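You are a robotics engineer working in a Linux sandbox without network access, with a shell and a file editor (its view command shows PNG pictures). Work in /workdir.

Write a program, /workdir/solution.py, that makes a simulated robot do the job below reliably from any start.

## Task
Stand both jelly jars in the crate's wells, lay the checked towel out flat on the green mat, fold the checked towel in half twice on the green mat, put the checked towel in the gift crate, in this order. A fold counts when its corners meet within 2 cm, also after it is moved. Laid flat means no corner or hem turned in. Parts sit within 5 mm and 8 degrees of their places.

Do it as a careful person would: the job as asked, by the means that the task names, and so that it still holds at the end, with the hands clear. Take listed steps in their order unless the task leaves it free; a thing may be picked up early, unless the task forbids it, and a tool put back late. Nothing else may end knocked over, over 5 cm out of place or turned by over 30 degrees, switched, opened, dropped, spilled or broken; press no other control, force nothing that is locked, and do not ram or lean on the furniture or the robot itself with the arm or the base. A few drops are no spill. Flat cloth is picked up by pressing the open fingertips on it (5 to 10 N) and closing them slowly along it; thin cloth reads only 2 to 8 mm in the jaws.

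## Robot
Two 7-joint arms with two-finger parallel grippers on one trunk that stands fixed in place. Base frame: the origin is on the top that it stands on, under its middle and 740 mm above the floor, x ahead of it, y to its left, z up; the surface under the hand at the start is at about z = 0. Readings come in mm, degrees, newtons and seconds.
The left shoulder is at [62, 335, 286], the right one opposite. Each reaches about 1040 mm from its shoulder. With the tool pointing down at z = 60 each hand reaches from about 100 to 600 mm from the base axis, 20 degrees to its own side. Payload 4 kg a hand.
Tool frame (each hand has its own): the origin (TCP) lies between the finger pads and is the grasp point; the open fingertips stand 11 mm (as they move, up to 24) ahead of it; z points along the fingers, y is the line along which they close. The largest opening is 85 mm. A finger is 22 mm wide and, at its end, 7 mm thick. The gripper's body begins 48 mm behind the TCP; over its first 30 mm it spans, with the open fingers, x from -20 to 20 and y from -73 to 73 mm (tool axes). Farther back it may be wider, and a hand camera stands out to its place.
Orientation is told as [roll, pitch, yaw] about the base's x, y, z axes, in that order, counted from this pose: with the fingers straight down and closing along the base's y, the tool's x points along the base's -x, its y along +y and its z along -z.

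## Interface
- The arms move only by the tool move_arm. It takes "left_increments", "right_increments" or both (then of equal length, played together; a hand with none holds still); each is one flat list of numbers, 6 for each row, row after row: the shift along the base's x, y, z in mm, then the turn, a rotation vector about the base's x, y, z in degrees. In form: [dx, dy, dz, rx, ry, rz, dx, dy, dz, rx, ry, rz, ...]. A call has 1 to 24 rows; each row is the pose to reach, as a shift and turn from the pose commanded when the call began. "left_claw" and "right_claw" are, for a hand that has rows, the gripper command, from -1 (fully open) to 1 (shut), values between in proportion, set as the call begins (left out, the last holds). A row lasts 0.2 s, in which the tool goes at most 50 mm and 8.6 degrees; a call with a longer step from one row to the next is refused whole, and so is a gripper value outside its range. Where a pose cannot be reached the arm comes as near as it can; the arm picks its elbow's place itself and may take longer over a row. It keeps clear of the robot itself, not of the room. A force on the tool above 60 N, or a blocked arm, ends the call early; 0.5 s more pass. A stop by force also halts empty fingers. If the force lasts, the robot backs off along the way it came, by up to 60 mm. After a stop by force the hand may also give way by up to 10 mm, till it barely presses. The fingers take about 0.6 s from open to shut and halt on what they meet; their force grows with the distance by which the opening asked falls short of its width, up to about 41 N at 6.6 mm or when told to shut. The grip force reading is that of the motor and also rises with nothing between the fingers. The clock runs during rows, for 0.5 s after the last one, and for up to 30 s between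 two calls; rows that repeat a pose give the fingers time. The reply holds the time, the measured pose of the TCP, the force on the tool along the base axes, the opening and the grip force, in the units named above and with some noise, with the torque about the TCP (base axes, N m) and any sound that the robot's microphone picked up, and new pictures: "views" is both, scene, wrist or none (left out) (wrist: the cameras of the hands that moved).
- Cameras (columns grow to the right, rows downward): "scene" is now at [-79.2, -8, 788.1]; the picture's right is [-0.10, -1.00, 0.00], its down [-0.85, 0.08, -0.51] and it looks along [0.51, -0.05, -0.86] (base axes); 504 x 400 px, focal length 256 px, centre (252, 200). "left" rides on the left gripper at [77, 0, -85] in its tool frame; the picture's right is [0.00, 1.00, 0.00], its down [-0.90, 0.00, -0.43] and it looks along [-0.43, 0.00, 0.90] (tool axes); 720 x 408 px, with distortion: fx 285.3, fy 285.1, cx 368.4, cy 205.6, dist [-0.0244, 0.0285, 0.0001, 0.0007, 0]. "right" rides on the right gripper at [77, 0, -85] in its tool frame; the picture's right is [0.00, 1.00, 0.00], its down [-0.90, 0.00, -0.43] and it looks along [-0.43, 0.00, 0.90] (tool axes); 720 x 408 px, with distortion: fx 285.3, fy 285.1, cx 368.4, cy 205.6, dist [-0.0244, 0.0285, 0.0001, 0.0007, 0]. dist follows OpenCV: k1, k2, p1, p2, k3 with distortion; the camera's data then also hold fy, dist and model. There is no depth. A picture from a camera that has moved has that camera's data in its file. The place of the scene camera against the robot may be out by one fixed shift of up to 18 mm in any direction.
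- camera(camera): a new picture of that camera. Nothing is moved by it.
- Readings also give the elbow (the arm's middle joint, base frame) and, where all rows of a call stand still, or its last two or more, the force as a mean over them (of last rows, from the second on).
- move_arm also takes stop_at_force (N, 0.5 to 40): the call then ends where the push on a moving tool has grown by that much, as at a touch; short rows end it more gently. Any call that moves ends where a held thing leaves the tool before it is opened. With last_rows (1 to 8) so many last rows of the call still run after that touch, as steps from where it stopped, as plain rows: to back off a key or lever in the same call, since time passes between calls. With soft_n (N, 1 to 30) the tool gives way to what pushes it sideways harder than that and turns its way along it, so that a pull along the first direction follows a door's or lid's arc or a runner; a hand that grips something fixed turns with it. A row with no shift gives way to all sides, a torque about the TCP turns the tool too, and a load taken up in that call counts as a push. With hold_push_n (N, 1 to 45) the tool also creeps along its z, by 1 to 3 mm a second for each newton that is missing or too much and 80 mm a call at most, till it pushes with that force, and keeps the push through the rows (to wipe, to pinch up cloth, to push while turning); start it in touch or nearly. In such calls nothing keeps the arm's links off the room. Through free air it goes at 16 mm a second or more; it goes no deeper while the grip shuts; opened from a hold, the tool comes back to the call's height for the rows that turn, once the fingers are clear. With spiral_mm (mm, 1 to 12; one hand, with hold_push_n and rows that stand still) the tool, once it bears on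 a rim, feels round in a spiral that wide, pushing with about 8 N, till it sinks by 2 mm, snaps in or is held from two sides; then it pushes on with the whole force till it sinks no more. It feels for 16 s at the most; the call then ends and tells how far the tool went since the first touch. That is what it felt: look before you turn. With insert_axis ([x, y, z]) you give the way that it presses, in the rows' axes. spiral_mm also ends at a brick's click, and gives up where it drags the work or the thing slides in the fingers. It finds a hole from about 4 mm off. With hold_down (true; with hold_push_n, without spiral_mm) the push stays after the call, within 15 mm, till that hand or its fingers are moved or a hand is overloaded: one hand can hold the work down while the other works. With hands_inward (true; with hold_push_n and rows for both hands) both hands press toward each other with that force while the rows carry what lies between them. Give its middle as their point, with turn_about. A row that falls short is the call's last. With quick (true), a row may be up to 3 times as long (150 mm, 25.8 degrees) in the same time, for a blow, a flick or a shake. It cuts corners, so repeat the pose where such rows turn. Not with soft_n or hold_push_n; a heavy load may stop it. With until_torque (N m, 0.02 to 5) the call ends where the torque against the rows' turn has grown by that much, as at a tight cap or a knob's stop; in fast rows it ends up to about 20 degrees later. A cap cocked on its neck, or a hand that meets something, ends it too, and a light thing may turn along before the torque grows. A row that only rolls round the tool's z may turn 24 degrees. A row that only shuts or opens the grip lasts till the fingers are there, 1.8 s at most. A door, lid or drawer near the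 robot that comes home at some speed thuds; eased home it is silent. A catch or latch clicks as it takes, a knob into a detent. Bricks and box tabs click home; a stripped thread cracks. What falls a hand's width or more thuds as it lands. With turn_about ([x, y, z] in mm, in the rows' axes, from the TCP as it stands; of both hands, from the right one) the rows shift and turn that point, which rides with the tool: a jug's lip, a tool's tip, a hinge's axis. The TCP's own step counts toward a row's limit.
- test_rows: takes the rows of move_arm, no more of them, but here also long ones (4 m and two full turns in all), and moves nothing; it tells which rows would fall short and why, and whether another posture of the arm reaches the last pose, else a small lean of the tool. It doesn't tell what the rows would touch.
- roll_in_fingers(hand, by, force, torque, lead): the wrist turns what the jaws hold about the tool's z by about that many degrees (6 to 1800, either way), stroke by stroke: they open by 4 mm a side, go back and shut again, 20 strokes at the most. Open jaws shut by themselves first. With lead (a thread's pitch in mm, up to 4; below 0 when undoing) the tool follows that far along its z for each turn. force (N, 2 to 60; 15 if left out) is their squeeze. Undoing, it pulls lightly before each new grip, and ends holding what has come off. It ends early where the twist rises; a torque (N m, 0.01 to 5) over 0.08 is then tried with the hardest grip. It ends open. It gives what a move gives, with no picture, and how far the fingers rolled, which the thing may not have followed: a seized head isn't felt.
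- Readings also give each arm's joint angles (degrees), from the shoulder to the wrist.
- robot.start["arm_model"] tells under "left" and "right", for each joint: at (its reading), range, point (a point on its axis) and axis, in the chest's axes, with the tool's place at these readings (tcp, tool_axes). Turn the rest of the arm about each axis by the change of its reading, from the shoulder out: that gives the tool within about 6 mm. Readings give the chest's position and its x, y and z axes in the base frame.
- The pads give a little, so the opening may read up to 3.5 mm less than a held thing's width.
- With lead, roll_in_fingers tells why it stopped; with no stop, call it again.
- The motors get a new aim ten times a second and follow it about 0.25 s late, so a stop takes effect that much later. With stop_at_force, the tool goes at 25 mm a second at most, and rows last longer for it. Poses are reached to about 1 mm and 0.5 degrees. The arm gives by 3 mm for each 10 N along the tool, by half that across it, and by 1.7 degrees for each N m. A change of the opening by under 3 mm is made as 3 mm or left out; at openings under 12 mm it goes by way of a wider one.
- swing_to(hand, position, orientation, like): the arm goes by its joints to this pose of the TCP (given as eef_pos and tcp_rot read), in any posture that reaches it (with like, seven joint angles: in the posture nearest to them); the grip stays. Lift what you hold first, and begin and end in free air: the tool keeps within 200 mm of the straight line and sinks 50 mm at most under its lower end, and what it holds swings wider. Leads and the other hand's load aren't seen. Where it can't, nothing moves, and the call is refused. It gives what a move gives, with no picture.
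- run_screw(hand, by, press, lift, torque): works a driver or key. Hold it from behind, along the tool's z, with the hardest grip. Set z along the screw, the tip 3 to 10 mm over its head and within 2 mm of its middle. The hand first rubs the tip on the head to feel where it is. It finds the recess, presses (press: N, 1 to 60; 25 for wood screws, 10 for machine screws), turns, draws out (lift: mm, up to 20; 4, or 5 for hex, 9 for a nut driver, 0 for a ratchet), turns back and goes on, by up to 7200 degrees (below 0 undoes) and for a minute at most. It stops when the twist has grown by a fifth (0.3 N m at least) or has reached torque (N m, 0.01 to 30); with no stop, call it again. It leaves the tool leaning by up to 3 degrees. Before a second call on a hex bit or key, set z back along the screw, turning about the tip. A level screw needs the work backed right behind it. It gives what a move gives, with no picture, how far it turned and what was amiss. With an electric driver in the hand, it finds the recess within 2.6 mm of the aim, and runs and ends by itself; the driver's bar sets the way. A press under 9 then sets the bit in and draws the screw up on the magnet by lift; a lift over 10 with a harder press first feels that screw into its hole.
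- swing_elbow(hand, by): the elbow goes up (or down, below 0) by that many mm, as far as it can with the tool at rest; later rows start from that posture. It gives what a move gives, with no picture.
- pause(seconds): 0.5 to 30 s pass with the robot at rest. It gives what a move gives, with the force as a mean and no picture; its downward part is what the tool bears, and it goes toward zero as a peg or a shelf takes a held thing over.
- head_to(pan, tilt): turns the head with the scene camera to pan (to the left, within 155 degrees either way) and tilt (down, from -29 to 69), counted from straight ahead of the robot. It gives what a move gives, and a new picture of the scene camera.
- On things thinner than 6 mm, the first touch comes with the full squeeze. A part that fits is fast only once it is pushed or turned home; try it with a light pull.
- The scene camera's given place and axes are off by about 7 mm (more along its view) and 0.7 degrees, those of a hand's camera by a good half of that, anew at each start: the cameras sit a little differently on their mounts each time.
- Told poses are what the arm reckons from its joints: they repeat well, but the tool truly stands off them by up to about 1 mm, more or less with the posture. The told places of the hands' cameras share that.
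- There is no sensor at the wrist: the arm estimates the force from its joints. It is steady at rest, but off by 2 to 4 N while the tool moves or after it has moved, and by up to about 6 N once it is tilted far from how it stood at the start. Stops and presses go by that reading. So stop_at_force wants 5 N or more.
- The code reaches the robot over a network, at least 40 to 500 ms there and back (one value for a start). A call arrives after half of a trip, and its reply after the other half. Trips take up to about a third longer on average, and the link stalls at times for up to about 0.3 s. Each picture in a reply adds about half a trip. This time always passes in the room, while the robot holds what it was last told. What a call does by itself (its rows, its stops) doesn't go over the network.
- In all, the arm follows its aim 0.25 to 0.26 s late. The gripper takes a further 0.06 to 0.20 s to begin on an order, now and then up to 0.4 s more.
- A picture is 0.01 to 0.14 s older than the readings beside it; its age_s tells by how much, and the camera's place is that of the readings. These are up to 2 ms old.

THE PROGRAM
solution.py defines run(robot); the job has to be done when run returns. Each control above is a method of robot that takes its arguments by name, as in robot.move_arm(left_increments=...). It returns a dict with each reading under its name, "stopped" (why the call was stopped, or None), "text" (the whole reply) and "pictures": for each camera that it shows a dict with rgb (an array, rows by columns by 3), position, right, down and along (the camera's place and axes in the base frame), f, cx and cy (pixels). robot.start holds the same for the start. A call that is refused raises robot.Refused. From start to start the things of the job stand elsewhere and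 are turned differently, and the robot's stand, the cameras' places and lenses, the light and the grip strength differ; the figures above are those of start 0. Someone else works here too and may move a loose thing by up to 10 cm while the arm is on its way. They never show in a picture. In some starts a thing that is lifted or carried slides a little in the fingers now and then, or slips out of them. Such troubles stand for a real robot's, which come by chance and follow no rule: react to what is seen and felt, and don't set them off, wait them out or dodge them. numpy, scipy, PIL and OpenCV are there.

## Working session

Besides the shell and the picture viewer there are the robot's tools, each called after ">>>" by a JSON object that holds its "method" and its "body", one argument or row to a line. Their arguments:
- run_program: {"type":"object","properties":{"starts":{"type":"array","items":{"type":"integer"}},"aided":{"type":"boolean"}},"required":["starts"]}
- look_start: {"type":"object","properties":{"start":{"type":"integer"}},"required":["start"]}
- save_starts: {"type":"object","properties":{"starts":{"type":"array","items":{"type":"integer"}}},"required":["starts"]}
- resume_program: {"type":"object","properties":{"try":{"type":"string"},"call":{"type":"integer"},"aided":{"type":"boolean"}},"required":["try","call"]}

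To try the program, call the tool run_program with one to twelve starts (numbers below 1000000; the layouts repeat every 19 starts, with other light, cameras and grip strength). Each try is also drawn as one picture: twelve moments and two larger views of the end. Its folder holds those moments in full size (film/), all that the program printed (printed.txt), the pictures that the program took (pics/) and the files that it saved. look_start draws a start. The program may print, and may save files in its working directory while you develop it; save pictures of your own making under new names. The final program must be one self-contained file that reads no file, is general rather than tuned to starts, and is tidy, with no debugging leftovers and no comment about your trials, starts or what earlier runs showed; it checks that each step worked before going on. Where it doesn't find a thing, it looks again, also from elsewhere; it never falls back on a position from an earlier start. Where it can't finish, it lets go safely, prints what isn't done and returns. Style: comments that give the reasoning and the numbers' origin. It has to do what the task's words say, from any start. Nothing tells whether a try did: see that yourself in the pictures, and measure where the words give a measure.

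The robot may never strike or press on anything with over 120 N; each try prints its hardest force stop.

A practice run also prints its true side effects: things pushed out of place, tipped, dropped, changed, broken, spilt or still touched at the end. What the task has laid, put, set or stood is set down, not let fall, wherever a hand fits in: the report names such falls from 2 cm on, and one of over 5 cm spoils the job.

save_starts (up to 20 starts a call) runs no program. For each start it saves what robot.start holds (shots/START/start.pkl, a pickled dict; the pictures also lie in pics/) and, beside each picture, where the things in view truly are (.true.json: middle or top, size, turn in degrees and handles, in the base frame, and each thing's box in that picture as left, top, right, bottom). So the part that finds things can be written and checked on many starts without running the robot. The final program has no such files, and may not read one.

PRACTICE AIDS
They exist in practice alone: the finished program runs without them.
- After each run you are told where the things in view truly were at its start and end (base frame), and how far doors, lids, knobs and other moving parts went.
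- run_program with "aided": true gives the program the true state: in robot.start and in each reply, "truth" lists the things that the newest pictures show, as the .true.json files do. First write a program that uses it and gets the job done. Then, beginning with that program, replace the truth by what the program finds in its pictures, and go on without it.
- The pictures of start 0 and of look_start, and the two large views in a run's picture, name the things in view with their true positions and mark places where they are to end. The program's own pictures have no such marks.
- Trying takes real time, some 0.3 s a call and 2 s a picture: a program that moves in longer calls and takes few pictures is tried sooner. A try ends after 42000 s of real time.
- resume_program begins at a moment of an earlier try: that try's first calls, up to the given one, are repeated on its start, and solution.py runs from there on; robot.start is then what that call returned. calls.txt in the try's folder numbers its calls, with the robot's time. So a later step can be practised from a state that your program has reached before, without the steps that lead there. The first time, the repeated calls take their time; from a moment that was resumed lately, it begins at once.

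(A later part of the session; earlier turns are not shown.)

```bash
cd /workdir; cat src/50_jars.py src/70_run.py; cat dev/hook.py dev/build.sh dev/cl.py
```

```text
# ---------------------------------------------------------------- the jars

class Jars:
    """Stands the jars in the wells with the left hand."""

    def __init__(self, bench):
        self.bench, self.arms = bench, bench.arms

    def lids_in(self, view, z=JAR_HEIGHT):
        return find_lids(view, *WORK_AREA, z)

    def take_stock(self):
        """The numbers of the wells that have no jar in them, and the loose jars' places."""
        bench = self.bench
        eye = camera_pose(placed(bench.crate, (150, 60)), 420, 180, 12)
        views = bench.look({"left": eye, "right": bench.parked("right")})
        bench.find(CRATE, [views["left"]], "left")
        wells = placed(bench.crate, WELLS)
        seated = self.lids_in(views["left"], JAR_HEIGHT + CRATE_FLOOR)
        # A jar has 3 mm of play in its well; one that stands on the rim seems far further off.
        empty = [i for i, well in enumerate(wells) if all(dist(well, lid) > 7 for lid in seated)]
        filled = np.delete(wells, empty, 0)
        loose = []
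        for view in itertools.chain([views["left"]], bench.search("left") if empty else []):
            loose += [lid for lid in self.lids_in(view)
                      if all(dist(lid, known) > 30 for known in [*filled, *loose])]
            if len(loose) >= len(empty):
                break
        return empty, loose

    def stand_both(self):
        for _ in range(7):
            empty, loose = self.take_stock()
            if not empty:
                return
            if not loose:
                break
            wells = placed(self.bench.crate, WELLS)
            jar = min(loose, key=lambda place: dist(place, wells[empty[0]]))
            others = [p for p in loose if p is not jar] + list(np.delete(wells, empty, 0))
            try:
                self.pick(jar, others)
                self.seat(empty[0], others)
            except Setback as setback:
                print("Trying a jar again:", setback)
                self.arms.move({"left": []}, {"left": OPEN}, rest=3)
        raise Setback("a jar is not in its well")

    def grasp_pose(self, jar, others):
        """The hand faces the shoulder unless that brings a finger close to another jar."""
        facing = 180 + bearing(jar - (62, 335))
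        options = []
        for yaw in (facing + np.array([0, -30, 30, -60, 60, -90, 90])).clip(40, 250):
            pose = level_pose("left", jar, JAR_GRASP, yaw)
            fingers = jar + np.outer([-55, 55], left_of(heading(yaw)))
            room = min([dist(fingers, other).min() for other in others] + [JAR_RADIUS + 35])
            if pose is not None:
                # It is the pads, not the leaning fingers' tips, that go round the jar's axis.
                pose[:2] += jar - tool_frame(pose)[0][:2]
                options.append((np.hypot(*pose[4:]) / 4 - room, len(options), pose))
        if not options:
            raise Setback("a jar is out of reach")
        return min(options)[2]

    def pick(self, jar, others):
        arms = self.arms
        height = 160
        for _ in range(8):
            pose = self.grasp_pose(jar, others)
            way = [shifted(pose, z=height)]
            arms.move(arms.over({"left": way[0]}) if height > 100 else {"left": way},
                      {"left": OPEN}, rest=1, views="wrist")
            lids = [lid for lid in self.lids_in(self.bench.view("left")) if dist(lid, jar) < 125
                    and all(dist(lid, other) > 25 for other in others)]
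            if not lids:
                if height > 160:
                    break
                height = 260
                continue
            lid = min(lids, key=lambda place: dist(place, jar))
            moved, jar = dist(lid, jar), lid
            if height < 100 and moved < 8:
                pose = self.grasp_pose(jar, others)
                if not arms.move({"left": [shifted(pose, z=height - 4), pose]}, stop_at_force=12):
                    raise Setback("the fingers met something on the way down")
                arms.move({"left": []}, {"left": 0}, rest=3)
                return self.check_grip()
            # The open tips stand 12 mm short of the shut ones, so 16 mm over the lid.
            height = JAR_HEIGHT + 4 if moved < 25 else 160
        raise Setback("the jar is not where it was seen")

    def check_grip(self):
        if abs(self.arms.width("left") - 2 * JAR_RADIUS) > 6:
            raise Setback("the jar is not between the fingers")

    def seat(self, number, others):
        arms, bench = self.arms, self.bench
        start = arms.pose("left")
        well = placed(bench.crate, WELLS[number])
        way = np.linspace(start[:2], well, 40)
        crowded = any(dist(way, other).min() < 100 for other in others)
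        clearance = (JAR_HEIGHT + CRATE_FLOOR if crowded else CRATE.height) + 14

        def above(well, z):
            # The lean is kept, in the hand's own frame, so that the jar stays upright.
            turn = 180 + bench.crate[2] - start[3]
            pivot = np.array([0, 0, turn])
            grip = placed(pivot, start[:2] - tool_frame(start)[0][:2])
            return hand_pose(well + grip, start[2] + z, start[3] + turn, placed(pivot, start[4:]))

        arms.move({"left": [shifted(start, z=start[2] + clearance)]}, step=30)
        self.check_grip()
        arms.move({"left": [above(well, clearance)]})
        for attempt in range(3):
            arms.move({"left": [above(well, CRATE.height + 12)]}, rest=1, views="wrist")
            self.check_grip()
            view, tcp = bench.view("left"), arms.frame("left")[0]
            fresh = {CRATE: bench.crate.copy()}
            if fit_boxes([view], fresh)[CRATE] < 7:
                fresh[CRATE] = find_box(self.head_view(), CRATE)
                if fresh[CRATE] is not None and dist(fresh[CRATE][:2], bench.crate[:2]) > 20:
                    bench.boxes.update(fresh)
                    well = placed(bench.crate, WELLS[number])
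                    arms.move({"left": [above(well, clearance)]})
                    continue
            else:
                bench.boxes.update(fresh)
            held = find_lids(view, tcp[:2] - 60, tcp[:2] + 60, JAR_HEIGHT + CRATE.height + 12)
            slip = held[0] - tcp[:2] if held else np.zeros(2)
            slip = heading(180 + bench.crate[2]) * (slip @ heading(180 + bench.crate[2]))
            note("seat", number, "crate", bench.crate, "held", held and held[0] - tcp[:2])
            well = placed(bench.crate, WELLS[number])
            aim = well - (slip if np.linalg.norm(slip) > 1.5 else 0)
            arms.move({"left": [above(aim, CRATE.height + 9), above(aim, CRATE_FLOOR - 8)]},
                      step=8, stop_at_force=8)
            if arms.pose("left")[2] - start[2] > CRATE.height - 8:
                arms.move({"left": []}, hold_push_n=8, spiral_mm=8, rest=3, insert_axis=[0, 0, -1])
            if arms.pose("left")[2] - start[2] < CRATE.height - 10:
                arms.move({"left": []}, {"left": 76}, rest=2)
                arms.move({"left": [shifted(arms.pose("left"), z=TRAVEL)]})
                return
        # Rather than drop the jar, stand it back where it came from.
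        arms.move({"left": [above(well, clearance), shifted(start, z=start[2] + clearance)]})
        arms.move({"left": [shifted(start, z=start[2] - 4)]}, step=8, stop_at_force=8)
        raise Setback("the jar does not go into its well")

    def head_view(self):
        self.arms.reading = self.arms.robot.camera(camera="scene")
        return self.bench.view("scene")


PRESS, TAUT = 7, 7
FOLD_MIDDLE = 8.0
V = {"grip": (21, 21, 45, 32, None), "fold grip": (21, 21, 45, 32, None), "over": 0, "spin": 0,
     "release z": 7, "release w": 24, "second grip": (55, 26, 90, 40, None), "second over": 0,
     "stow grip": (60, 26, 90, 40, None), "fold slack": 40, "lays": 7}
DEV_VIEWS = DEV_SCENE = None


def note(*words):
    pass


def run(robot):
    arms = Arms(robot)
    bench = Bench(arms)
    cloth = Cloth(bench)
    try:
        bench.survey()
        Jars(bench).stand_both()
        expected = placed(bench.mat, [(x, y) for x in (110, 460) for y in (-250, 130)])
        towel = cloth.spread(expected)
        towel = cloth.fold_lengthwise(towel)
        towel = cloth.fold_across(towel)
        cloth.stow(towel)
    except Setback as setback:
        print("Not done:", setback)
        cloth.let_go()


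# ================================================================ development only
import builtins, json, time, traceback
np.set_printoptions(precision=1, suppress=True, linewidth=250)
_LOG = open("log.txt", "w")
_S = {"n": 0, "truth": {}, "sum": [], "t": 0, "k": 0}
def _log(*a): builtins.print(*a, file=_LOG, flush=True)
def print(*a):
    _log("PRINT", *a); _S["sum"].append(" ".join(map(str, a))[:110])
def _truth_line():
    t = _S["truth"].get("checked towel")
    if not t: return ""
    c = np.array(t["own_corners"], float); d = dist(c[:, None], c)
    return f"open {t['lies_open']} top {t['top_z']} own {c.astype(int).tolist()} d03 {d[0,3]:.0f} d12 {d[1,2]:.0f} d01 {d[0,1]:.0f} d23 {d[2,3]:.0f} dmax {d.max():.0f}"
def note(*a):
    if a[0] == "towel":
        t = a[1]; tr = _S["truth"].get("checked towel", {}); _S["k"] += 1
        im = draw(t, tr.get("own_corners", []))
        cv2.putText(im, f"{_S['n']} a{t.area/436/297:.2f} {tr.get('lies_open','')}", (100, 130), 0, .6, (0, 255, 255), 2)
        cv2.imwrite(f"t{_S['k']:02d}_{_S['n']:03d}.png", im)
        _log("TOWEL", _S["n"], f"area {t.area/436/297:.2f}", _truth_line())
        c = np.array(tr.get("own_corners", np.zeros((4, 3))), float); d = dist(c[:, None], c)
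        _S["sum"].append(f"{t.area/436/297:.2f}" + (f"[{d[0,3]:.0f},{d[1,2]:.0f},{d[0,1]:.0f},{d[2,3]:.0f}]" if d[0, 3] + d[1, 2] < 150 and tr and _S["k"] > 1 else ""))
    else: _log("NOTE", *a)
class _Proxy:
    def __init__(s, robot):
        s.r, s.start, s.Refused = robot, robot.start, robot.Refused; s.arms = Arms(s); s.keep(robot.start)
    def keep(s, st):
        for t in st.get("truth") or []: _S["truth"][t["name"]] = t
    def __getattr__(s, name):
        def call(**k):
            import sys
            f = sys._getframe(1); names = []
            while f and len(names) < 4:
                names.append(f.f_code.co_name); f = f.f_back
            tag = ".".join([n for n in names if n not in ("move", "can_follow", "call", "run", "_run")][:2][::-1])
            st = getattr(s.r, name)(**k); _S["n"] += 1
            if name == "test_rows":
                _log(_S["n"], "test", st["text"][:260]); return st
            s.keep(st)
            if "time" in st: s.arms.reading = st; _S["t"] = st["time"]
            opts = {a: (round(float(b), 2) if isinstance(b, float) else b) for a, b in k.items() if "increments" not in a and a != "views"}
            _log(_S["n"], tag, "t", _S["t"], opts or "", "STOP " + st["stopped"][:60] if st.get("stopped") else "",
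                 *[f"{h[0]}:{s.arms.pose(h)} F{st[h+'_contact_force']} w{st[h+'_grip_width']} q{np.array(st[h+'_joint angles'])[[0,1,2,4,6]].astype(int)}" for h in HANDS if h + "_increments" in k])
            for c, p in (st.get("pictures") or {}).items():
                cv2.imwrite(f"p{_S['n']:03d}_{tag.split('.')[-1]}_{c}.png", np.asarray(p["rgb"])[..., ::-1])
                json.dump({"cam": {a: np.array(b).tolist() for a, b in p.items() if a != "rgb"}, "truth": st.get("truth")},
                          open(f"p{_S['n']:03d}_{tag.split('.')[-1]}_{c}.json", "w"))
            if st.get("pictures") and st.get("truth") and any(w in tag for w in ("turn_over", "smooth_out", "stow", "fold", "carry", "probe", "hang")): _log("      ", _truth_line())
            return st
        return call
STARTS={(569,264):0,(537,324):1,(558,366):2,(414,348):3,(558,291):4,(276,435):5,(602,305):6,(473,343):7,(602,107):8,(477,364):9,(503,331):10,(503,233):11,(502,411):12,(398,402):13,(352,363):14,(379,381):15,(236,285):16,(469,362):16,(262,369):17,(502,362):18}
def which(robot):
    for t in robot.start.get('truth') or []:
        if 'jar' in t['name'] and tuple(int(v) for v in t['centre'][:2]) in STARTS: return STARTS[tuple(int(v) for v in t['centre'][:2])]
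_run = run
def run(robot):
    t0 = time.time()
    try:
        setup(which(robot))
        _run(_Proxy(robot))
    except Exception:
        _log(traceback.format_exc()); _S["sum"].append(traceback.format_exc()[-400:])
    builtins.print(" | ".join(_S["sum"]), f"| sim {_S['t']:.0f}s wall {time.time()-t0:.0f}s")
def resumed(mat, crate, left, right):
    def survey(self):
        self.boxes.update({MAT: np.array(mat), CRATE: np.array(crate)})
        self.mounts.update(left=np.array(left), right=np.array(right))
    Bench.survey = survey
    Jars.stand_both = lambda self: None
#!/bin/bash
# build.sh [setup file]: with a setup file, a development build
cd /workdir
if [ -n "$1" ]; then cat src/*.py dev/draw.py dev/hook.py $1 > solution.py; else cat src/*.py > solution.py; fi
python3 -m py_compile solution.py && wc -l solution.py
import sys,re
# compact log: cl.py run [from]
L=open(f'/workdir/runs/{sys.argv[1]}/log.txt').read().split('\n'); out=[]
for l in L:
    m=re.match(r'(\d+) (\S+) t ',l)
    if m:
        hs=re.findall(r'([lr]):\[([^\]]*)\] F\[([^\]]*)\] w(\S+)',l)
        st=re.search(r'STOP.{40}',l)
        out.append(f"{m[1]} {m[2].split('.')[-1]} "+' '.join(h+str([round(float(v)) for v in p.split()[:3]]).replace(' ','')+'w'+w for h,p,f,w in hs)+(st[0] if st else ''))
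    elif l.startswith('   ') and 'own' in l: out[-1]+=' '+re.search(r'own (.*?\]\])',l)[1].replace(' ','')+' d'+re.search(r'd03 (\d+)',l)[1]+','+re.search(r'd12 (\d+)',l)[1]+','+re.search(r'dmax (\d+)',l)[1]
    elif 'every row is' not in l: out.append(re.sub(' +',' ',l)[:200])
print('\n'.join(out[int(sys.argv[2]) if len(sys.argv)>2 else 0:]))
```

```bash
cd /workdir; cat src/60_cloth.py
```

```text
# ---------------------------------------------------------------- handling the towel

class Grip:
    """A pinch: the fingers come down `opening` apart round `centre`, in line with
    `inward`. The outer finger does the travelling, so that the rest of the towel
    stays as it lies, and the pinch ends where the inner finger came down."""

    def __init__(self, centre, inward, opening, slide=None):
        self.centre, self.inward, self.opening = centre, unit(inward), opening
        self.slide = opening / 2 if slide is None else slide
        self.point = centre + self.inward * self.slide

    def yaws(self, hand, turn=0):
        """The yaws that close along this grip and leave the wrist room to turn."""
        yaws = wrapped(bearing(self.inward) + np.array([-90, 90]), 130 * SIDE[hand])
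        return [yaw for yaw in yaws
                if all(-12 <= angle * SIDE[hand] <= 260 for angle in (yaw, yaw + turn))]


def corner_grip(corner, along, across, kind):
    a, c, angle, opening, slide = kind
    along, across = unit(along), unit(across)
    x, y = heading(angle)
    return Grip(corner + a * along + c * across, x * along + y * across, opening, slide)


def tip_grip(tip, other):
    if tip.quality < 0.3:
        return Grip(tip.point + 30 * tip.inward, tip.inward, 40)
    along, across = sorted(tip.hems, key=lambda hem: -hem @ (other.point - tip.point))
    return corner_grip(tip.point + max(tip.gap - 5, 0) * tip.inward, along, across, V["grip"])


def touching(pose, by=0.0):
    """The pose with the fingers' lower edge `by` mm over the mat."""
    return shifted(pose, z=MAT.height + by + 11 * np.sin(np.radians(np.hypot(*pose[4:]))))


def near_hem(mat):
    """Where the near hem is to lie along the mat: far enough out for the right hand
    to work beside its own arm's foot, near enough for the far hem to be on the mat."""
    return max(-125.0, 122 - mat[0])


class Lay:
    """The plan for lifting the towel by two tips and laying it out on the mat."""

    def __init__(self, bench, towel, tips):
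        self.mat = bench.mat
        left, right = tips["left"], tips["right"]
        self.grips = {"left": tip_grip(left, right), "right": tip_grip(right, left)}
        chord = self.grips["right"].point - self.grips["left"].point
        self.span = np.linalg.norm(chord)
        self.turn = wrapped(self.mat[2] - 90 - bearing(chord))
        length = dist(left.point, right.point)
        corners = min(p.quality * (p.hem_towards(q) is not None) for p, q in ((left, right), (right, left)))
        self.widest = TOWEL_LONG + 40
        self.drop = 400.0
        for side, drop in ((TOWEL_LONG, TOWEL_SHORT), (TOWEL_SHORT, TOWEL_LONG)):
            if corners > 0.3 and abs(length - side) < 35:
                self.widest, self.drop = self.span + side - length + 20, drop
        if length > TOWEL_SHORT + 35:
            self.drop = TOWEL_SHORT
        # Laid with the body trailing on the side where it lay, the held corners end
        # the same way up as they were pinched, and unfold when the fingers open.
        middle = (left.point + right.point) / 2
        behind = (towel.plan.xy[towel.mask].mean(0) - middle) @ left_of(chord) < 0
        self.way = 1 if behind and max(left.quality, right.quality) > 0.3 else -1
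        self.inset = np.mean([abs((self.grips[h].point - tips[h].point) @ left_of(unit(chord)))
                              for h in HANDS])

    def options(self):
        """Pairs of pinch poses, the least awkward first."""
        options = []
        for yaws in itertools.product(*(self.grips[hand].yaws(hand, self.turn) for hand in HANDS)):
            poses = {hand: level_pose(hand, self.grips[hand].centre, 0, yaw)
                     for hand, yaw in zip(HANDS, yaws)}
            self.yaws = {hand: yaw + self.turn for hand, yaw in zip(HANDS, yaws)}
            ends = self.ends(max(self.span, self.widest - 80))
            every = [*poses.values(), *ends.values()]
            if all(pose is not None for pose in every):
                cost = sum(np.hypot(*pose[4:]) + 0.1 * abs(abs(pose[3]) - 120) for pose in every)
                options.append((cost + 0.5 * abs(self.turn), self, poses))
        return options

    def held(self, x, z, span):
        """The hands' poses with the towel held across the mat, x from its middle."""
        middle = min(FOLD_MIDDLE + 30 * (span < 300), 215 - span / 2)
        return {hand: hand_pose(placed(self.mat, (x, middle + SIDE[hand] * span / 2)), z, self.yaws[hand])
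                for hand in HANDS}

    def stations(self):
        """Where along the mat the hands set out and where they end."""
        if self.way < 0:
            return 260.0, near_hem(self.mat) + self.inset
        return max(-150.0, 135 - self.mat[0]), near_hem(self.mat) + self.drop - self.inset

    def lifting(self, poses):
        """Up, then over to the start, turning as one rigid pair."""
        goal = self.held(self.stations()[0], self.drop + 15, self.span)
        start, end = (np.mean([pair[hand][:2] for hand in HANDS], 0) for pair in (poses, goal))
        paths = {}
        for hand, pose in poses.items():
            paths[hand] = [shifted(pose, z=60)]
            for part in (0.25, 0.5, 0.75, 1):
                pivot = np.r_[start + part * (end - start), part * self.turn]
                paths[hand].append(hand_pose(
                    placed(pivot, pose[:2] - start), 60 + np.sin(part * np.pi / 2) * (goal[hand][2] - 60),
                    pose[3] + part * self.turn, pose[4:] * (1 - part)))
        return paths

    def ends(self, span):
        return {hand: level_pose(hand, pose[:2], 0, pose[3])
                for hand, pose in self.held(self.stations()[1], 0, span).items()}

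    def laying(self, span):
        """A shallow first leg sweeps the bottom hem back as it lands, then 45 degrees
        down lay the cloth without slack."""
        start, end = self.stations()
        paths = {}
        for hand, last in self.ends(span).items():
            if last is None:
                raise Setback("the end of the lay is out of reach")
            legs = ((start, self.drop + 15), (start + 0.28 * (end - start), self.drop - 65),
                    (end - self.way * 25, 32))
            paths[hand] = [self.held(x, z, span)[hand] for x, z in legs]
            paths[hand][-1][4:] = last[4:]
            paths[hand] += [shifted(touching(last, 20), self.way * 6 * heading(self.mat[2])),
                            touching(last, 5)]
        return paths


class Cloth:
    """Spreads, folds and stows the towel."""

    def __init__(self, bench):
        self.bench, self.arms = bench, bench.arms

    def holds(self, hands):
        return all(self.arms.width(hand) > 0.6 for hand in hands)

    def pinch(self, grips, poses):
        """Press the open fingertips on the cloth, close them, and lift a little."""
        arms = self.arms
        arms.move(arms.over({hand: shifted(pose, z=70) for hand, pose in poses.items()}),
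                  {hand: grip.opening for hand, grip in grips.items()}, views=DEV_VIEWS)
        missing = list(grips)
        for deeper in (0, 10):
            arms.move({hand: [shifted(touching(poses[hand], 5), deeper * grips[hand].inward)]
                       for hand in missing}, {hand: grips[hand].opening for hand in missing}, step=35)
            arms.move({hand: [arms.pose(hand)] * 4 + [shifted(arms.pose(hand), grips[hand].slide * grips[hand].inward)]
                       for hand in missing}, step=10, hold_push_n=PRESS, views=DEV_VIEWS)
            arms.move(dict.fromkeys(missing, []), dict.fromkeys(missing, 0), rest=3, hold_push_n=PRESS, views=DEV_VIEWS)
            arms.move({hand: [shifted(arms.pose(hand), z=28)] for hand in missing}, step=15)
            missing = [hand for hand in grips if not self.holds([hand])]
            if not missing:
                return
        raise Setback("the fingers shut on nothing")

    def smooth_out(self, grips, turn):
        """Undo a pinch the way it was made: press down and open along the cloth."""
        arms = self.arms
        arms.move(dict.fromkeys(grips, []), rest=3, hold_push_n=PRESS - 2, views=DEV_VIEWS)
        arms.move({hand: [shifted(arms.pose(hand), placed(np.array([0, 0, turn]), -grip.slide * grip.inward))]
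                   for hand, grip in grips.items()},
                  {hand: grip.opening + 6 for hand, grip in grips.items()}, step=10, rest=2,
                  hold_push_n=PRESS - 2, views=DEV_VIEWS)
        arms.move({hand: [shifted(arms.pose(hand), z=60)] for hand in grips}, step=30, views=DEV_VIEWS)

    def choose_lay(self, towel):
        for score, a, b in ranked_pairs(towel)[:10]:
            options = [option for pair in ((a, b), (b, a))
                       for option in Lay(self.bench, towel, dict(zip(HANDS, pair))).options()]
            for cost, lay, poses in sorted(options, key=lambda option: option[0])[:3]:
                if not all(map(self.bench.clear_of_crate, poses.values())):
                    continue
                lay.yaws = {hand: pose[3] + lay.turn for hand, pose in poses.items()}
                pinched = {hand: shifted(pose, lay.grips[hand].point - pose[:2]) for hand, pose in poses.items()}
                legs = (self.arms.over(poses), lay.lifting(pinched), lay.laying(max(lay.span, lay.widest - 80)))
                ok = self.arms.can_follow({hand: sum((leg[hand] for leg in legs), []) for hand in HANDS})
                note("option", round(score), a.point, a.quality, b.point, b.quality, "turn", round(lay.turn), "way", lay.way,
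                     "drop", lay.drop, poses, ok)
                if ok:
                    return lay, poses
        return None, None

    def lay_out(self, towel):
        """Lift the towel by the best two tips, pull it taut and lay it out. Returns
        points round the place where it should now lie."""
        arms = self.arms
        lay, poses = self.choose_lay(towel)
        if lay is None:
            return self.drag_to_mat(towel)
        self.pinch(lay.grips, poses)
        now = {hand: arms.pose(hand) for hand in HANDS}
        lay.span = dist(now["left"][:2], now["right"][:2])
        arms.move(lay.lifting(now))
        span = lay.span
        if self.holds(HANDS):
            apart = unit(arms.pose("left")[:2] - arms.pose("right")[:2]) * max(lay.widest - span, 4) / 2
            arms.move({hand: [shifted(arms.pose(hand), SIDE[hand] * apart)] for hand in HANDS},
                      step=5, stop_at_force=TAUT, views=DEV_SCENE)
            span = dist(arms.pose("left")[:2], arms.pose("right")[:2]) - 5
        note("span", lay.span, span, lay.widest)
        if span > TOWEL_SHORT + 20:
            lay.drop = min(lay.drop, TOWEL_SHORT)
        arms.move(lay.laying(span), step=35)
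        self.smooth_out(lay.grips, lay.turn)
        near = near_hem(lay.mat)
        return placed(lay.mat, [(x, y) for x in (near - 35, near + lay.drop + 20) for y in (-250, 260)])

    def drag_to_mat(self, towel):
        """Where two hands cannot get at the towel, one draws it over the mat."""
        arms, bench = self.arms, self.bench
        goal = placed(bench.mat, (-60, 0))
        for tip in sorted(towel.tips(), key=lambda tip: dist(tip.point, goal) - 300 * tip.quality):
            grip = Grip(tip.point + 30 * tip.inward, tip.inward, 40)
            for hand in HANDS[::-1]:
                for yaw in grip.yaws(hand):
                    pose = level_pose(hand, grip.centre, 0, yaw)
                    if pose is None or not bench.clear_of_crate(pose):
                        continue
                    way = [shifted(pose, z=200), hand_pose(placed(bench.mat, (220, 0)), 380, yaw),
                           hand_pose(goal, 25, yaw)]
                    other, = set(HANDS) - {hand}
                    arms.move(arms.over({other: bench.parked(other)}))
                    if arms.can_follow({hand: arms.over({hand: pose})[hand] + way}):
                        self.pinch({hand: grip}, {hand: pose})
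                        arms.move({hand: way})
                        arms.move({hand: []}, {hand: 50}, rest=2)
                        return placed(bench.mat, [(x, y) for x in (-110, 340) for y in (-150, 150)])
        raise Setback("no part of the towel is in reach")

    def misfit(self, towel, size):
        """How far the outline is from a rectangle of this size that lies along the
        mat's sides: the worst error of a side, and the most that a corner lacks."""
        corners = towel.quad()
        sides = dist(corners, np.roll(corners, -1, 0))
        lacking = [dist(towel.line, corner).min() for corner in corners]
        note("quad", corners.round().tolist(), "sides", sides, "lacking", np.array(lacking),
             "area", round(towel.area / size[0] / size[1], 3))
        return np.abs(sides - np.tile(size, 2)).max(), max(lacking)

    def lies_flat(self, towel):
        sides, corner = self.misfit(towel, (TOWEL_SHORT, TOWEL_LONG))
        on_mat = (np.abs(local_to(self.bench.mat, towel.quad())) < MAT.size / 2 - 3).all()
        return sides < 12 and corner < 10 and on_mat and towel.area > 0.955 * TOWEL_LONG * TOWEL_SHORT

    def spread(self, expected):
        for _ in range(V["lays"]):
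            towel = self.bench.look_at_towel(expected)
            note("towel", towel)
            if self.lies_flat(towel):
                return towel
            try:
                expected = self.lay_out(towel)
            except Setback as setback:
                print("Trying the towel again:", setback)
                self.let_go()
                expected = towel.line
        raise Setback("the towel does not lie flat")

    def let_go(self):
        """Lower whatever cloth is held, open, and rise."""
        arms = self.arms
        holding = [hand for hand in HANDS if 0.6 < arms.width(hand) < 15]
        if holding:
            arms.move({hand: [shifted(arms.pose(hand), z=min(arms.pose(hand)[2], 55))] for hand in holding})
            arms.move(dict.fromkeys(holding, []), dict.fromkeys(holding, 45), rest=2)
        arms.move({hand: [shifted(arms.pose(hand), z=max(arms.pose(hand)[2], TRAVEL))] for hand in HANDS})

    def turn_over(self, grips, goals, radius, spins):
        """Pinch an edge and carry it over to the goals on an arc lower than the
        cloth is long, so that the half below is not pulled along."""
        arms, bench = self.arms, self.bench
        options = []
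        for yaws in itertools.product(*(grip.yaws(hand, spins[hand]) for hand, grip in grips.items())):
            poses = {hand: level_pose(hand, grips[hand].centre, 0, yaw) for hand, yaw in zip(grips, yaws)}
            ends = {hand: level_pose(hand, goals[hand], 0, yaw + spins[hand]) for hand, yaw in zip(grips, yaws)}
            every = [*poses.values(), *ends.values()]
            if all(pose is not None and bench.clear_of_crate(pose) for pose in every):
                cost = sum(np.hypot(*pose[4:]) + 0.1 * abs(abs(pose[3]) - 120) for pose in every)
                options.append((cost, len(options), poses, ends))

        def arc(hand):
            start = shifted(poses[hand], grips[hand].point - poses[hand][:2])
            legs = ((0.05, 30), (0.42, 0.85 * radius), (0.58, 0.85 * radius), (0.97, 35))
            return [shifted(start + part * (ends[hand] - start), z=z) for part, z in legs] + [
                touching(ends[hand], V["release z"])]

        for _, _, poses, ends in sorted(options):
            if arms.can_follow({hand: arms.over(poses)[hand] + arc(hand) for hand in grips}):
                break
        else:
            raise Setback("the fold is out of reach")
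        self.pinch(grips, poses)
        arms.move({hand: arc(hand) for hand in grips}, step=30, views=DEV_VIEWS)
        held = self.holds(grips)
        if V["release"] == "press":
            arms.move(dict.fromkeys(grips, []), rest=3, hold_push_n=PRESS - 3, views=DEV_VIEWS)
            wide = V["release w"]
            arms.move({hand: [shifted(arms.pose(hand), placed(np.array([0, 0, spins[hand]]), wide / 2 * grip.inward))]
                       for hand, grip in grips.items()}, dict.fromkeys(grips, wide), step=10, rest=2,
                      hold_push_n=PRESS - 3, views=DEV_VIEWS)
        else:
            wide = V["release w"]
            arms.move({hand: [shifted(arms.pose(hand), placed(np.array([0, 0, spins[hand]]), wide / 2 * grip.inward))]
                       for hand, grip in grips.items()}, dict.fromkeys(grips, wide), step=10, rest=2, views=DEV_VIEWS)
        arms.move({hand: [shifted(arms.pose(hand), z=70)] for hand in grips}, step=30, views=DEV_VIEWS)
        if not held:
            raise Setback("the towel slipped from the fingers")

    def fold_lengthwise(self, towel):
        near_right, far_right, far_left, near_left = towel.quad()
        grips, goals = {}, {}
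        for hand, corner, twin, opposite, facing in (
                ("left", near_left, near_right, far_left, far_right),
                ("right", near_right, near_left, far_right, far_left)):
            along, across = unit(twin - corner), unit(opposite - corner)
            grips[hand] = corner_grip(corner, along, across, V["fold grip"])
            a, c = (grips[hand].point - corner) @ np.array([along, across]).T
            goals[hand] = opposite + a * unit(facing - opposite) - (c - V["over"]) * across
        self.turn_over(grips, goals, TOWEL_SHORT / 2 - c, {hand: SIDE[hand] * V["spin"] for hand in HANDS})
        towel = self.bench.look_at_towel(self.around([(near_right + far_right) / 2, far_right, far_left,
                                                      (near_left + far_left) / 2]), 5.0)
        note("towel", towel)
        sides, corner = self.misfit(towel, (TOWEL_SHORT / 2, TOWEL_LONG))
        if sides > V["fold slack"] or corner > V["fold slack"]:
            raise Setback("the first fold is askew")
        return towel

    def around(self, corners):
        return corners + 45 * unit(corners - np.mean(corners, 0))

    def fold_across(self, towel):
        near_right, far_right, far_left, near_left = towel.quad()
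        along, across = unit(near_right - far_right), unit(far_left - far_right)
        grip = corner_grip(far_right, along, across, V["second grip"])
        a, c = (grip.point - far_right) @ np.array([along, across]).T
        goal = far_left + a * unit(near_left - far_left) - (c - V["second over"]) * across
        self.arms.move(self.arms.over({"left": self.bench.parked("left")}))
        self.turn_over({"right": grip}, {"right": goal}, TOWEL_LONG / 2 - c, {"right": 0})
        towel = self.bench.look_at_towel(self.around([(near_right + near_left) / 2, (far_right + far_left) / 2,
                                                      far_left, near_left]), 8.0)
        note("towel", towel)
        sides, corner = self.misfit(towel, (TOWEL_SHORT / 2, TOWEL_LONG / 2))
        if sides > V["fold slack"] or corner > V["fold slack"]:
            raise Setback("the second fold is askew")
        return towel

    def stow(self, towel):
        """Take all four layers at their open end and draw them into the crate's bay."""
        arms, bench = self.arms, self.bench
        near_right, far_right, far_left, near_left = towel.quad()
        along, across = unit(near_left - far_left), unit(far_right - far_left)
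        grip = corner_grip(far_left, along, across, V["stow grip"])
        a, c = (grip.point - far_left) @ np.array([along, across]).T
        length = TOWEL_LONG / 2 - c
        views = bench.look({"left": camera_pose(bench.crate[:2] + (30, 20), 380, 90, 20),
                            "right": bench.parked("right")})
        bench.find(CRATE, [views["left"]], "left")
        turn = wrapped(bench.crate[2] - bearing(across))
        end_x = BAY_MIDDLE[0] - TOWEL_LONG / 4 + c
        y = BAY_MIDDLE[1] + a - TOWEL_SHORT / 4
        for hand, yaw in [(hand, yaw) for hand in HANDS for yaw in grip.yaws(hand, turn)]:
            pose = level_pose(hand, grip.centre, 0, yaw)
            end = level_pose(hand, placed(bench.crate, (end_x, y)), 0, yaw + turn)
            if pose is None or end is None:
                continue
            high = length + JAR_HEIGHT + 5
            way = [shifted(pose, 20 * across, z=60), shifted(pose, 90 * across, z=high),
                   hand_pose(placed(bench.crate, (end_x + 130, y)), high, yaw + turn),
                   hand_pose(placed(bench.crate, (end_x + length + 5, y)), length + 30, yaw + turn),
                   hand_pose(placed(bench.crate, (end_x + length - 35, y)), length - 25, yaw + turn),
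                   shifted(end, 18 * heading(bench.crate[2]), z=45), touching(end, 12)]
            if hand == "right":
                arms.move(arms.over({"left": shifted(bench.parked("left"), (0, 330))}))
            if arms.can_follow({hand: arms.over({hand: pose})[hand] + way}):
                break
        else:
            raise Setback("the crate is out of reach")
        self.pinch({hand: grip}, {hand: pose})
        arms.move({hand: way[:4]}, step=35, views=DEV_SCENE)
        arms.move({hand: way[4:]}, step=25, rest=0)
        held = self.holds([hand])
        self.smooth_out({hand: grip}, turn)
        arms.move(arms.over({"right": bench.parked("right")}))
        view = bench.look({"left": camera_pose(bench.crate[:2] + (0, 40), 380, 90, 20)})["left"]
        towel = Towel(view, bench.crate[:2], 10.0)
        note("towel", towel)
        if towel.area:
            self.misfit(towel, (TOWEL_LONG / 2, TOWEL_SHORT / 2))
        if not held:
            raise Setback("the towel slipped from the fingers")
```

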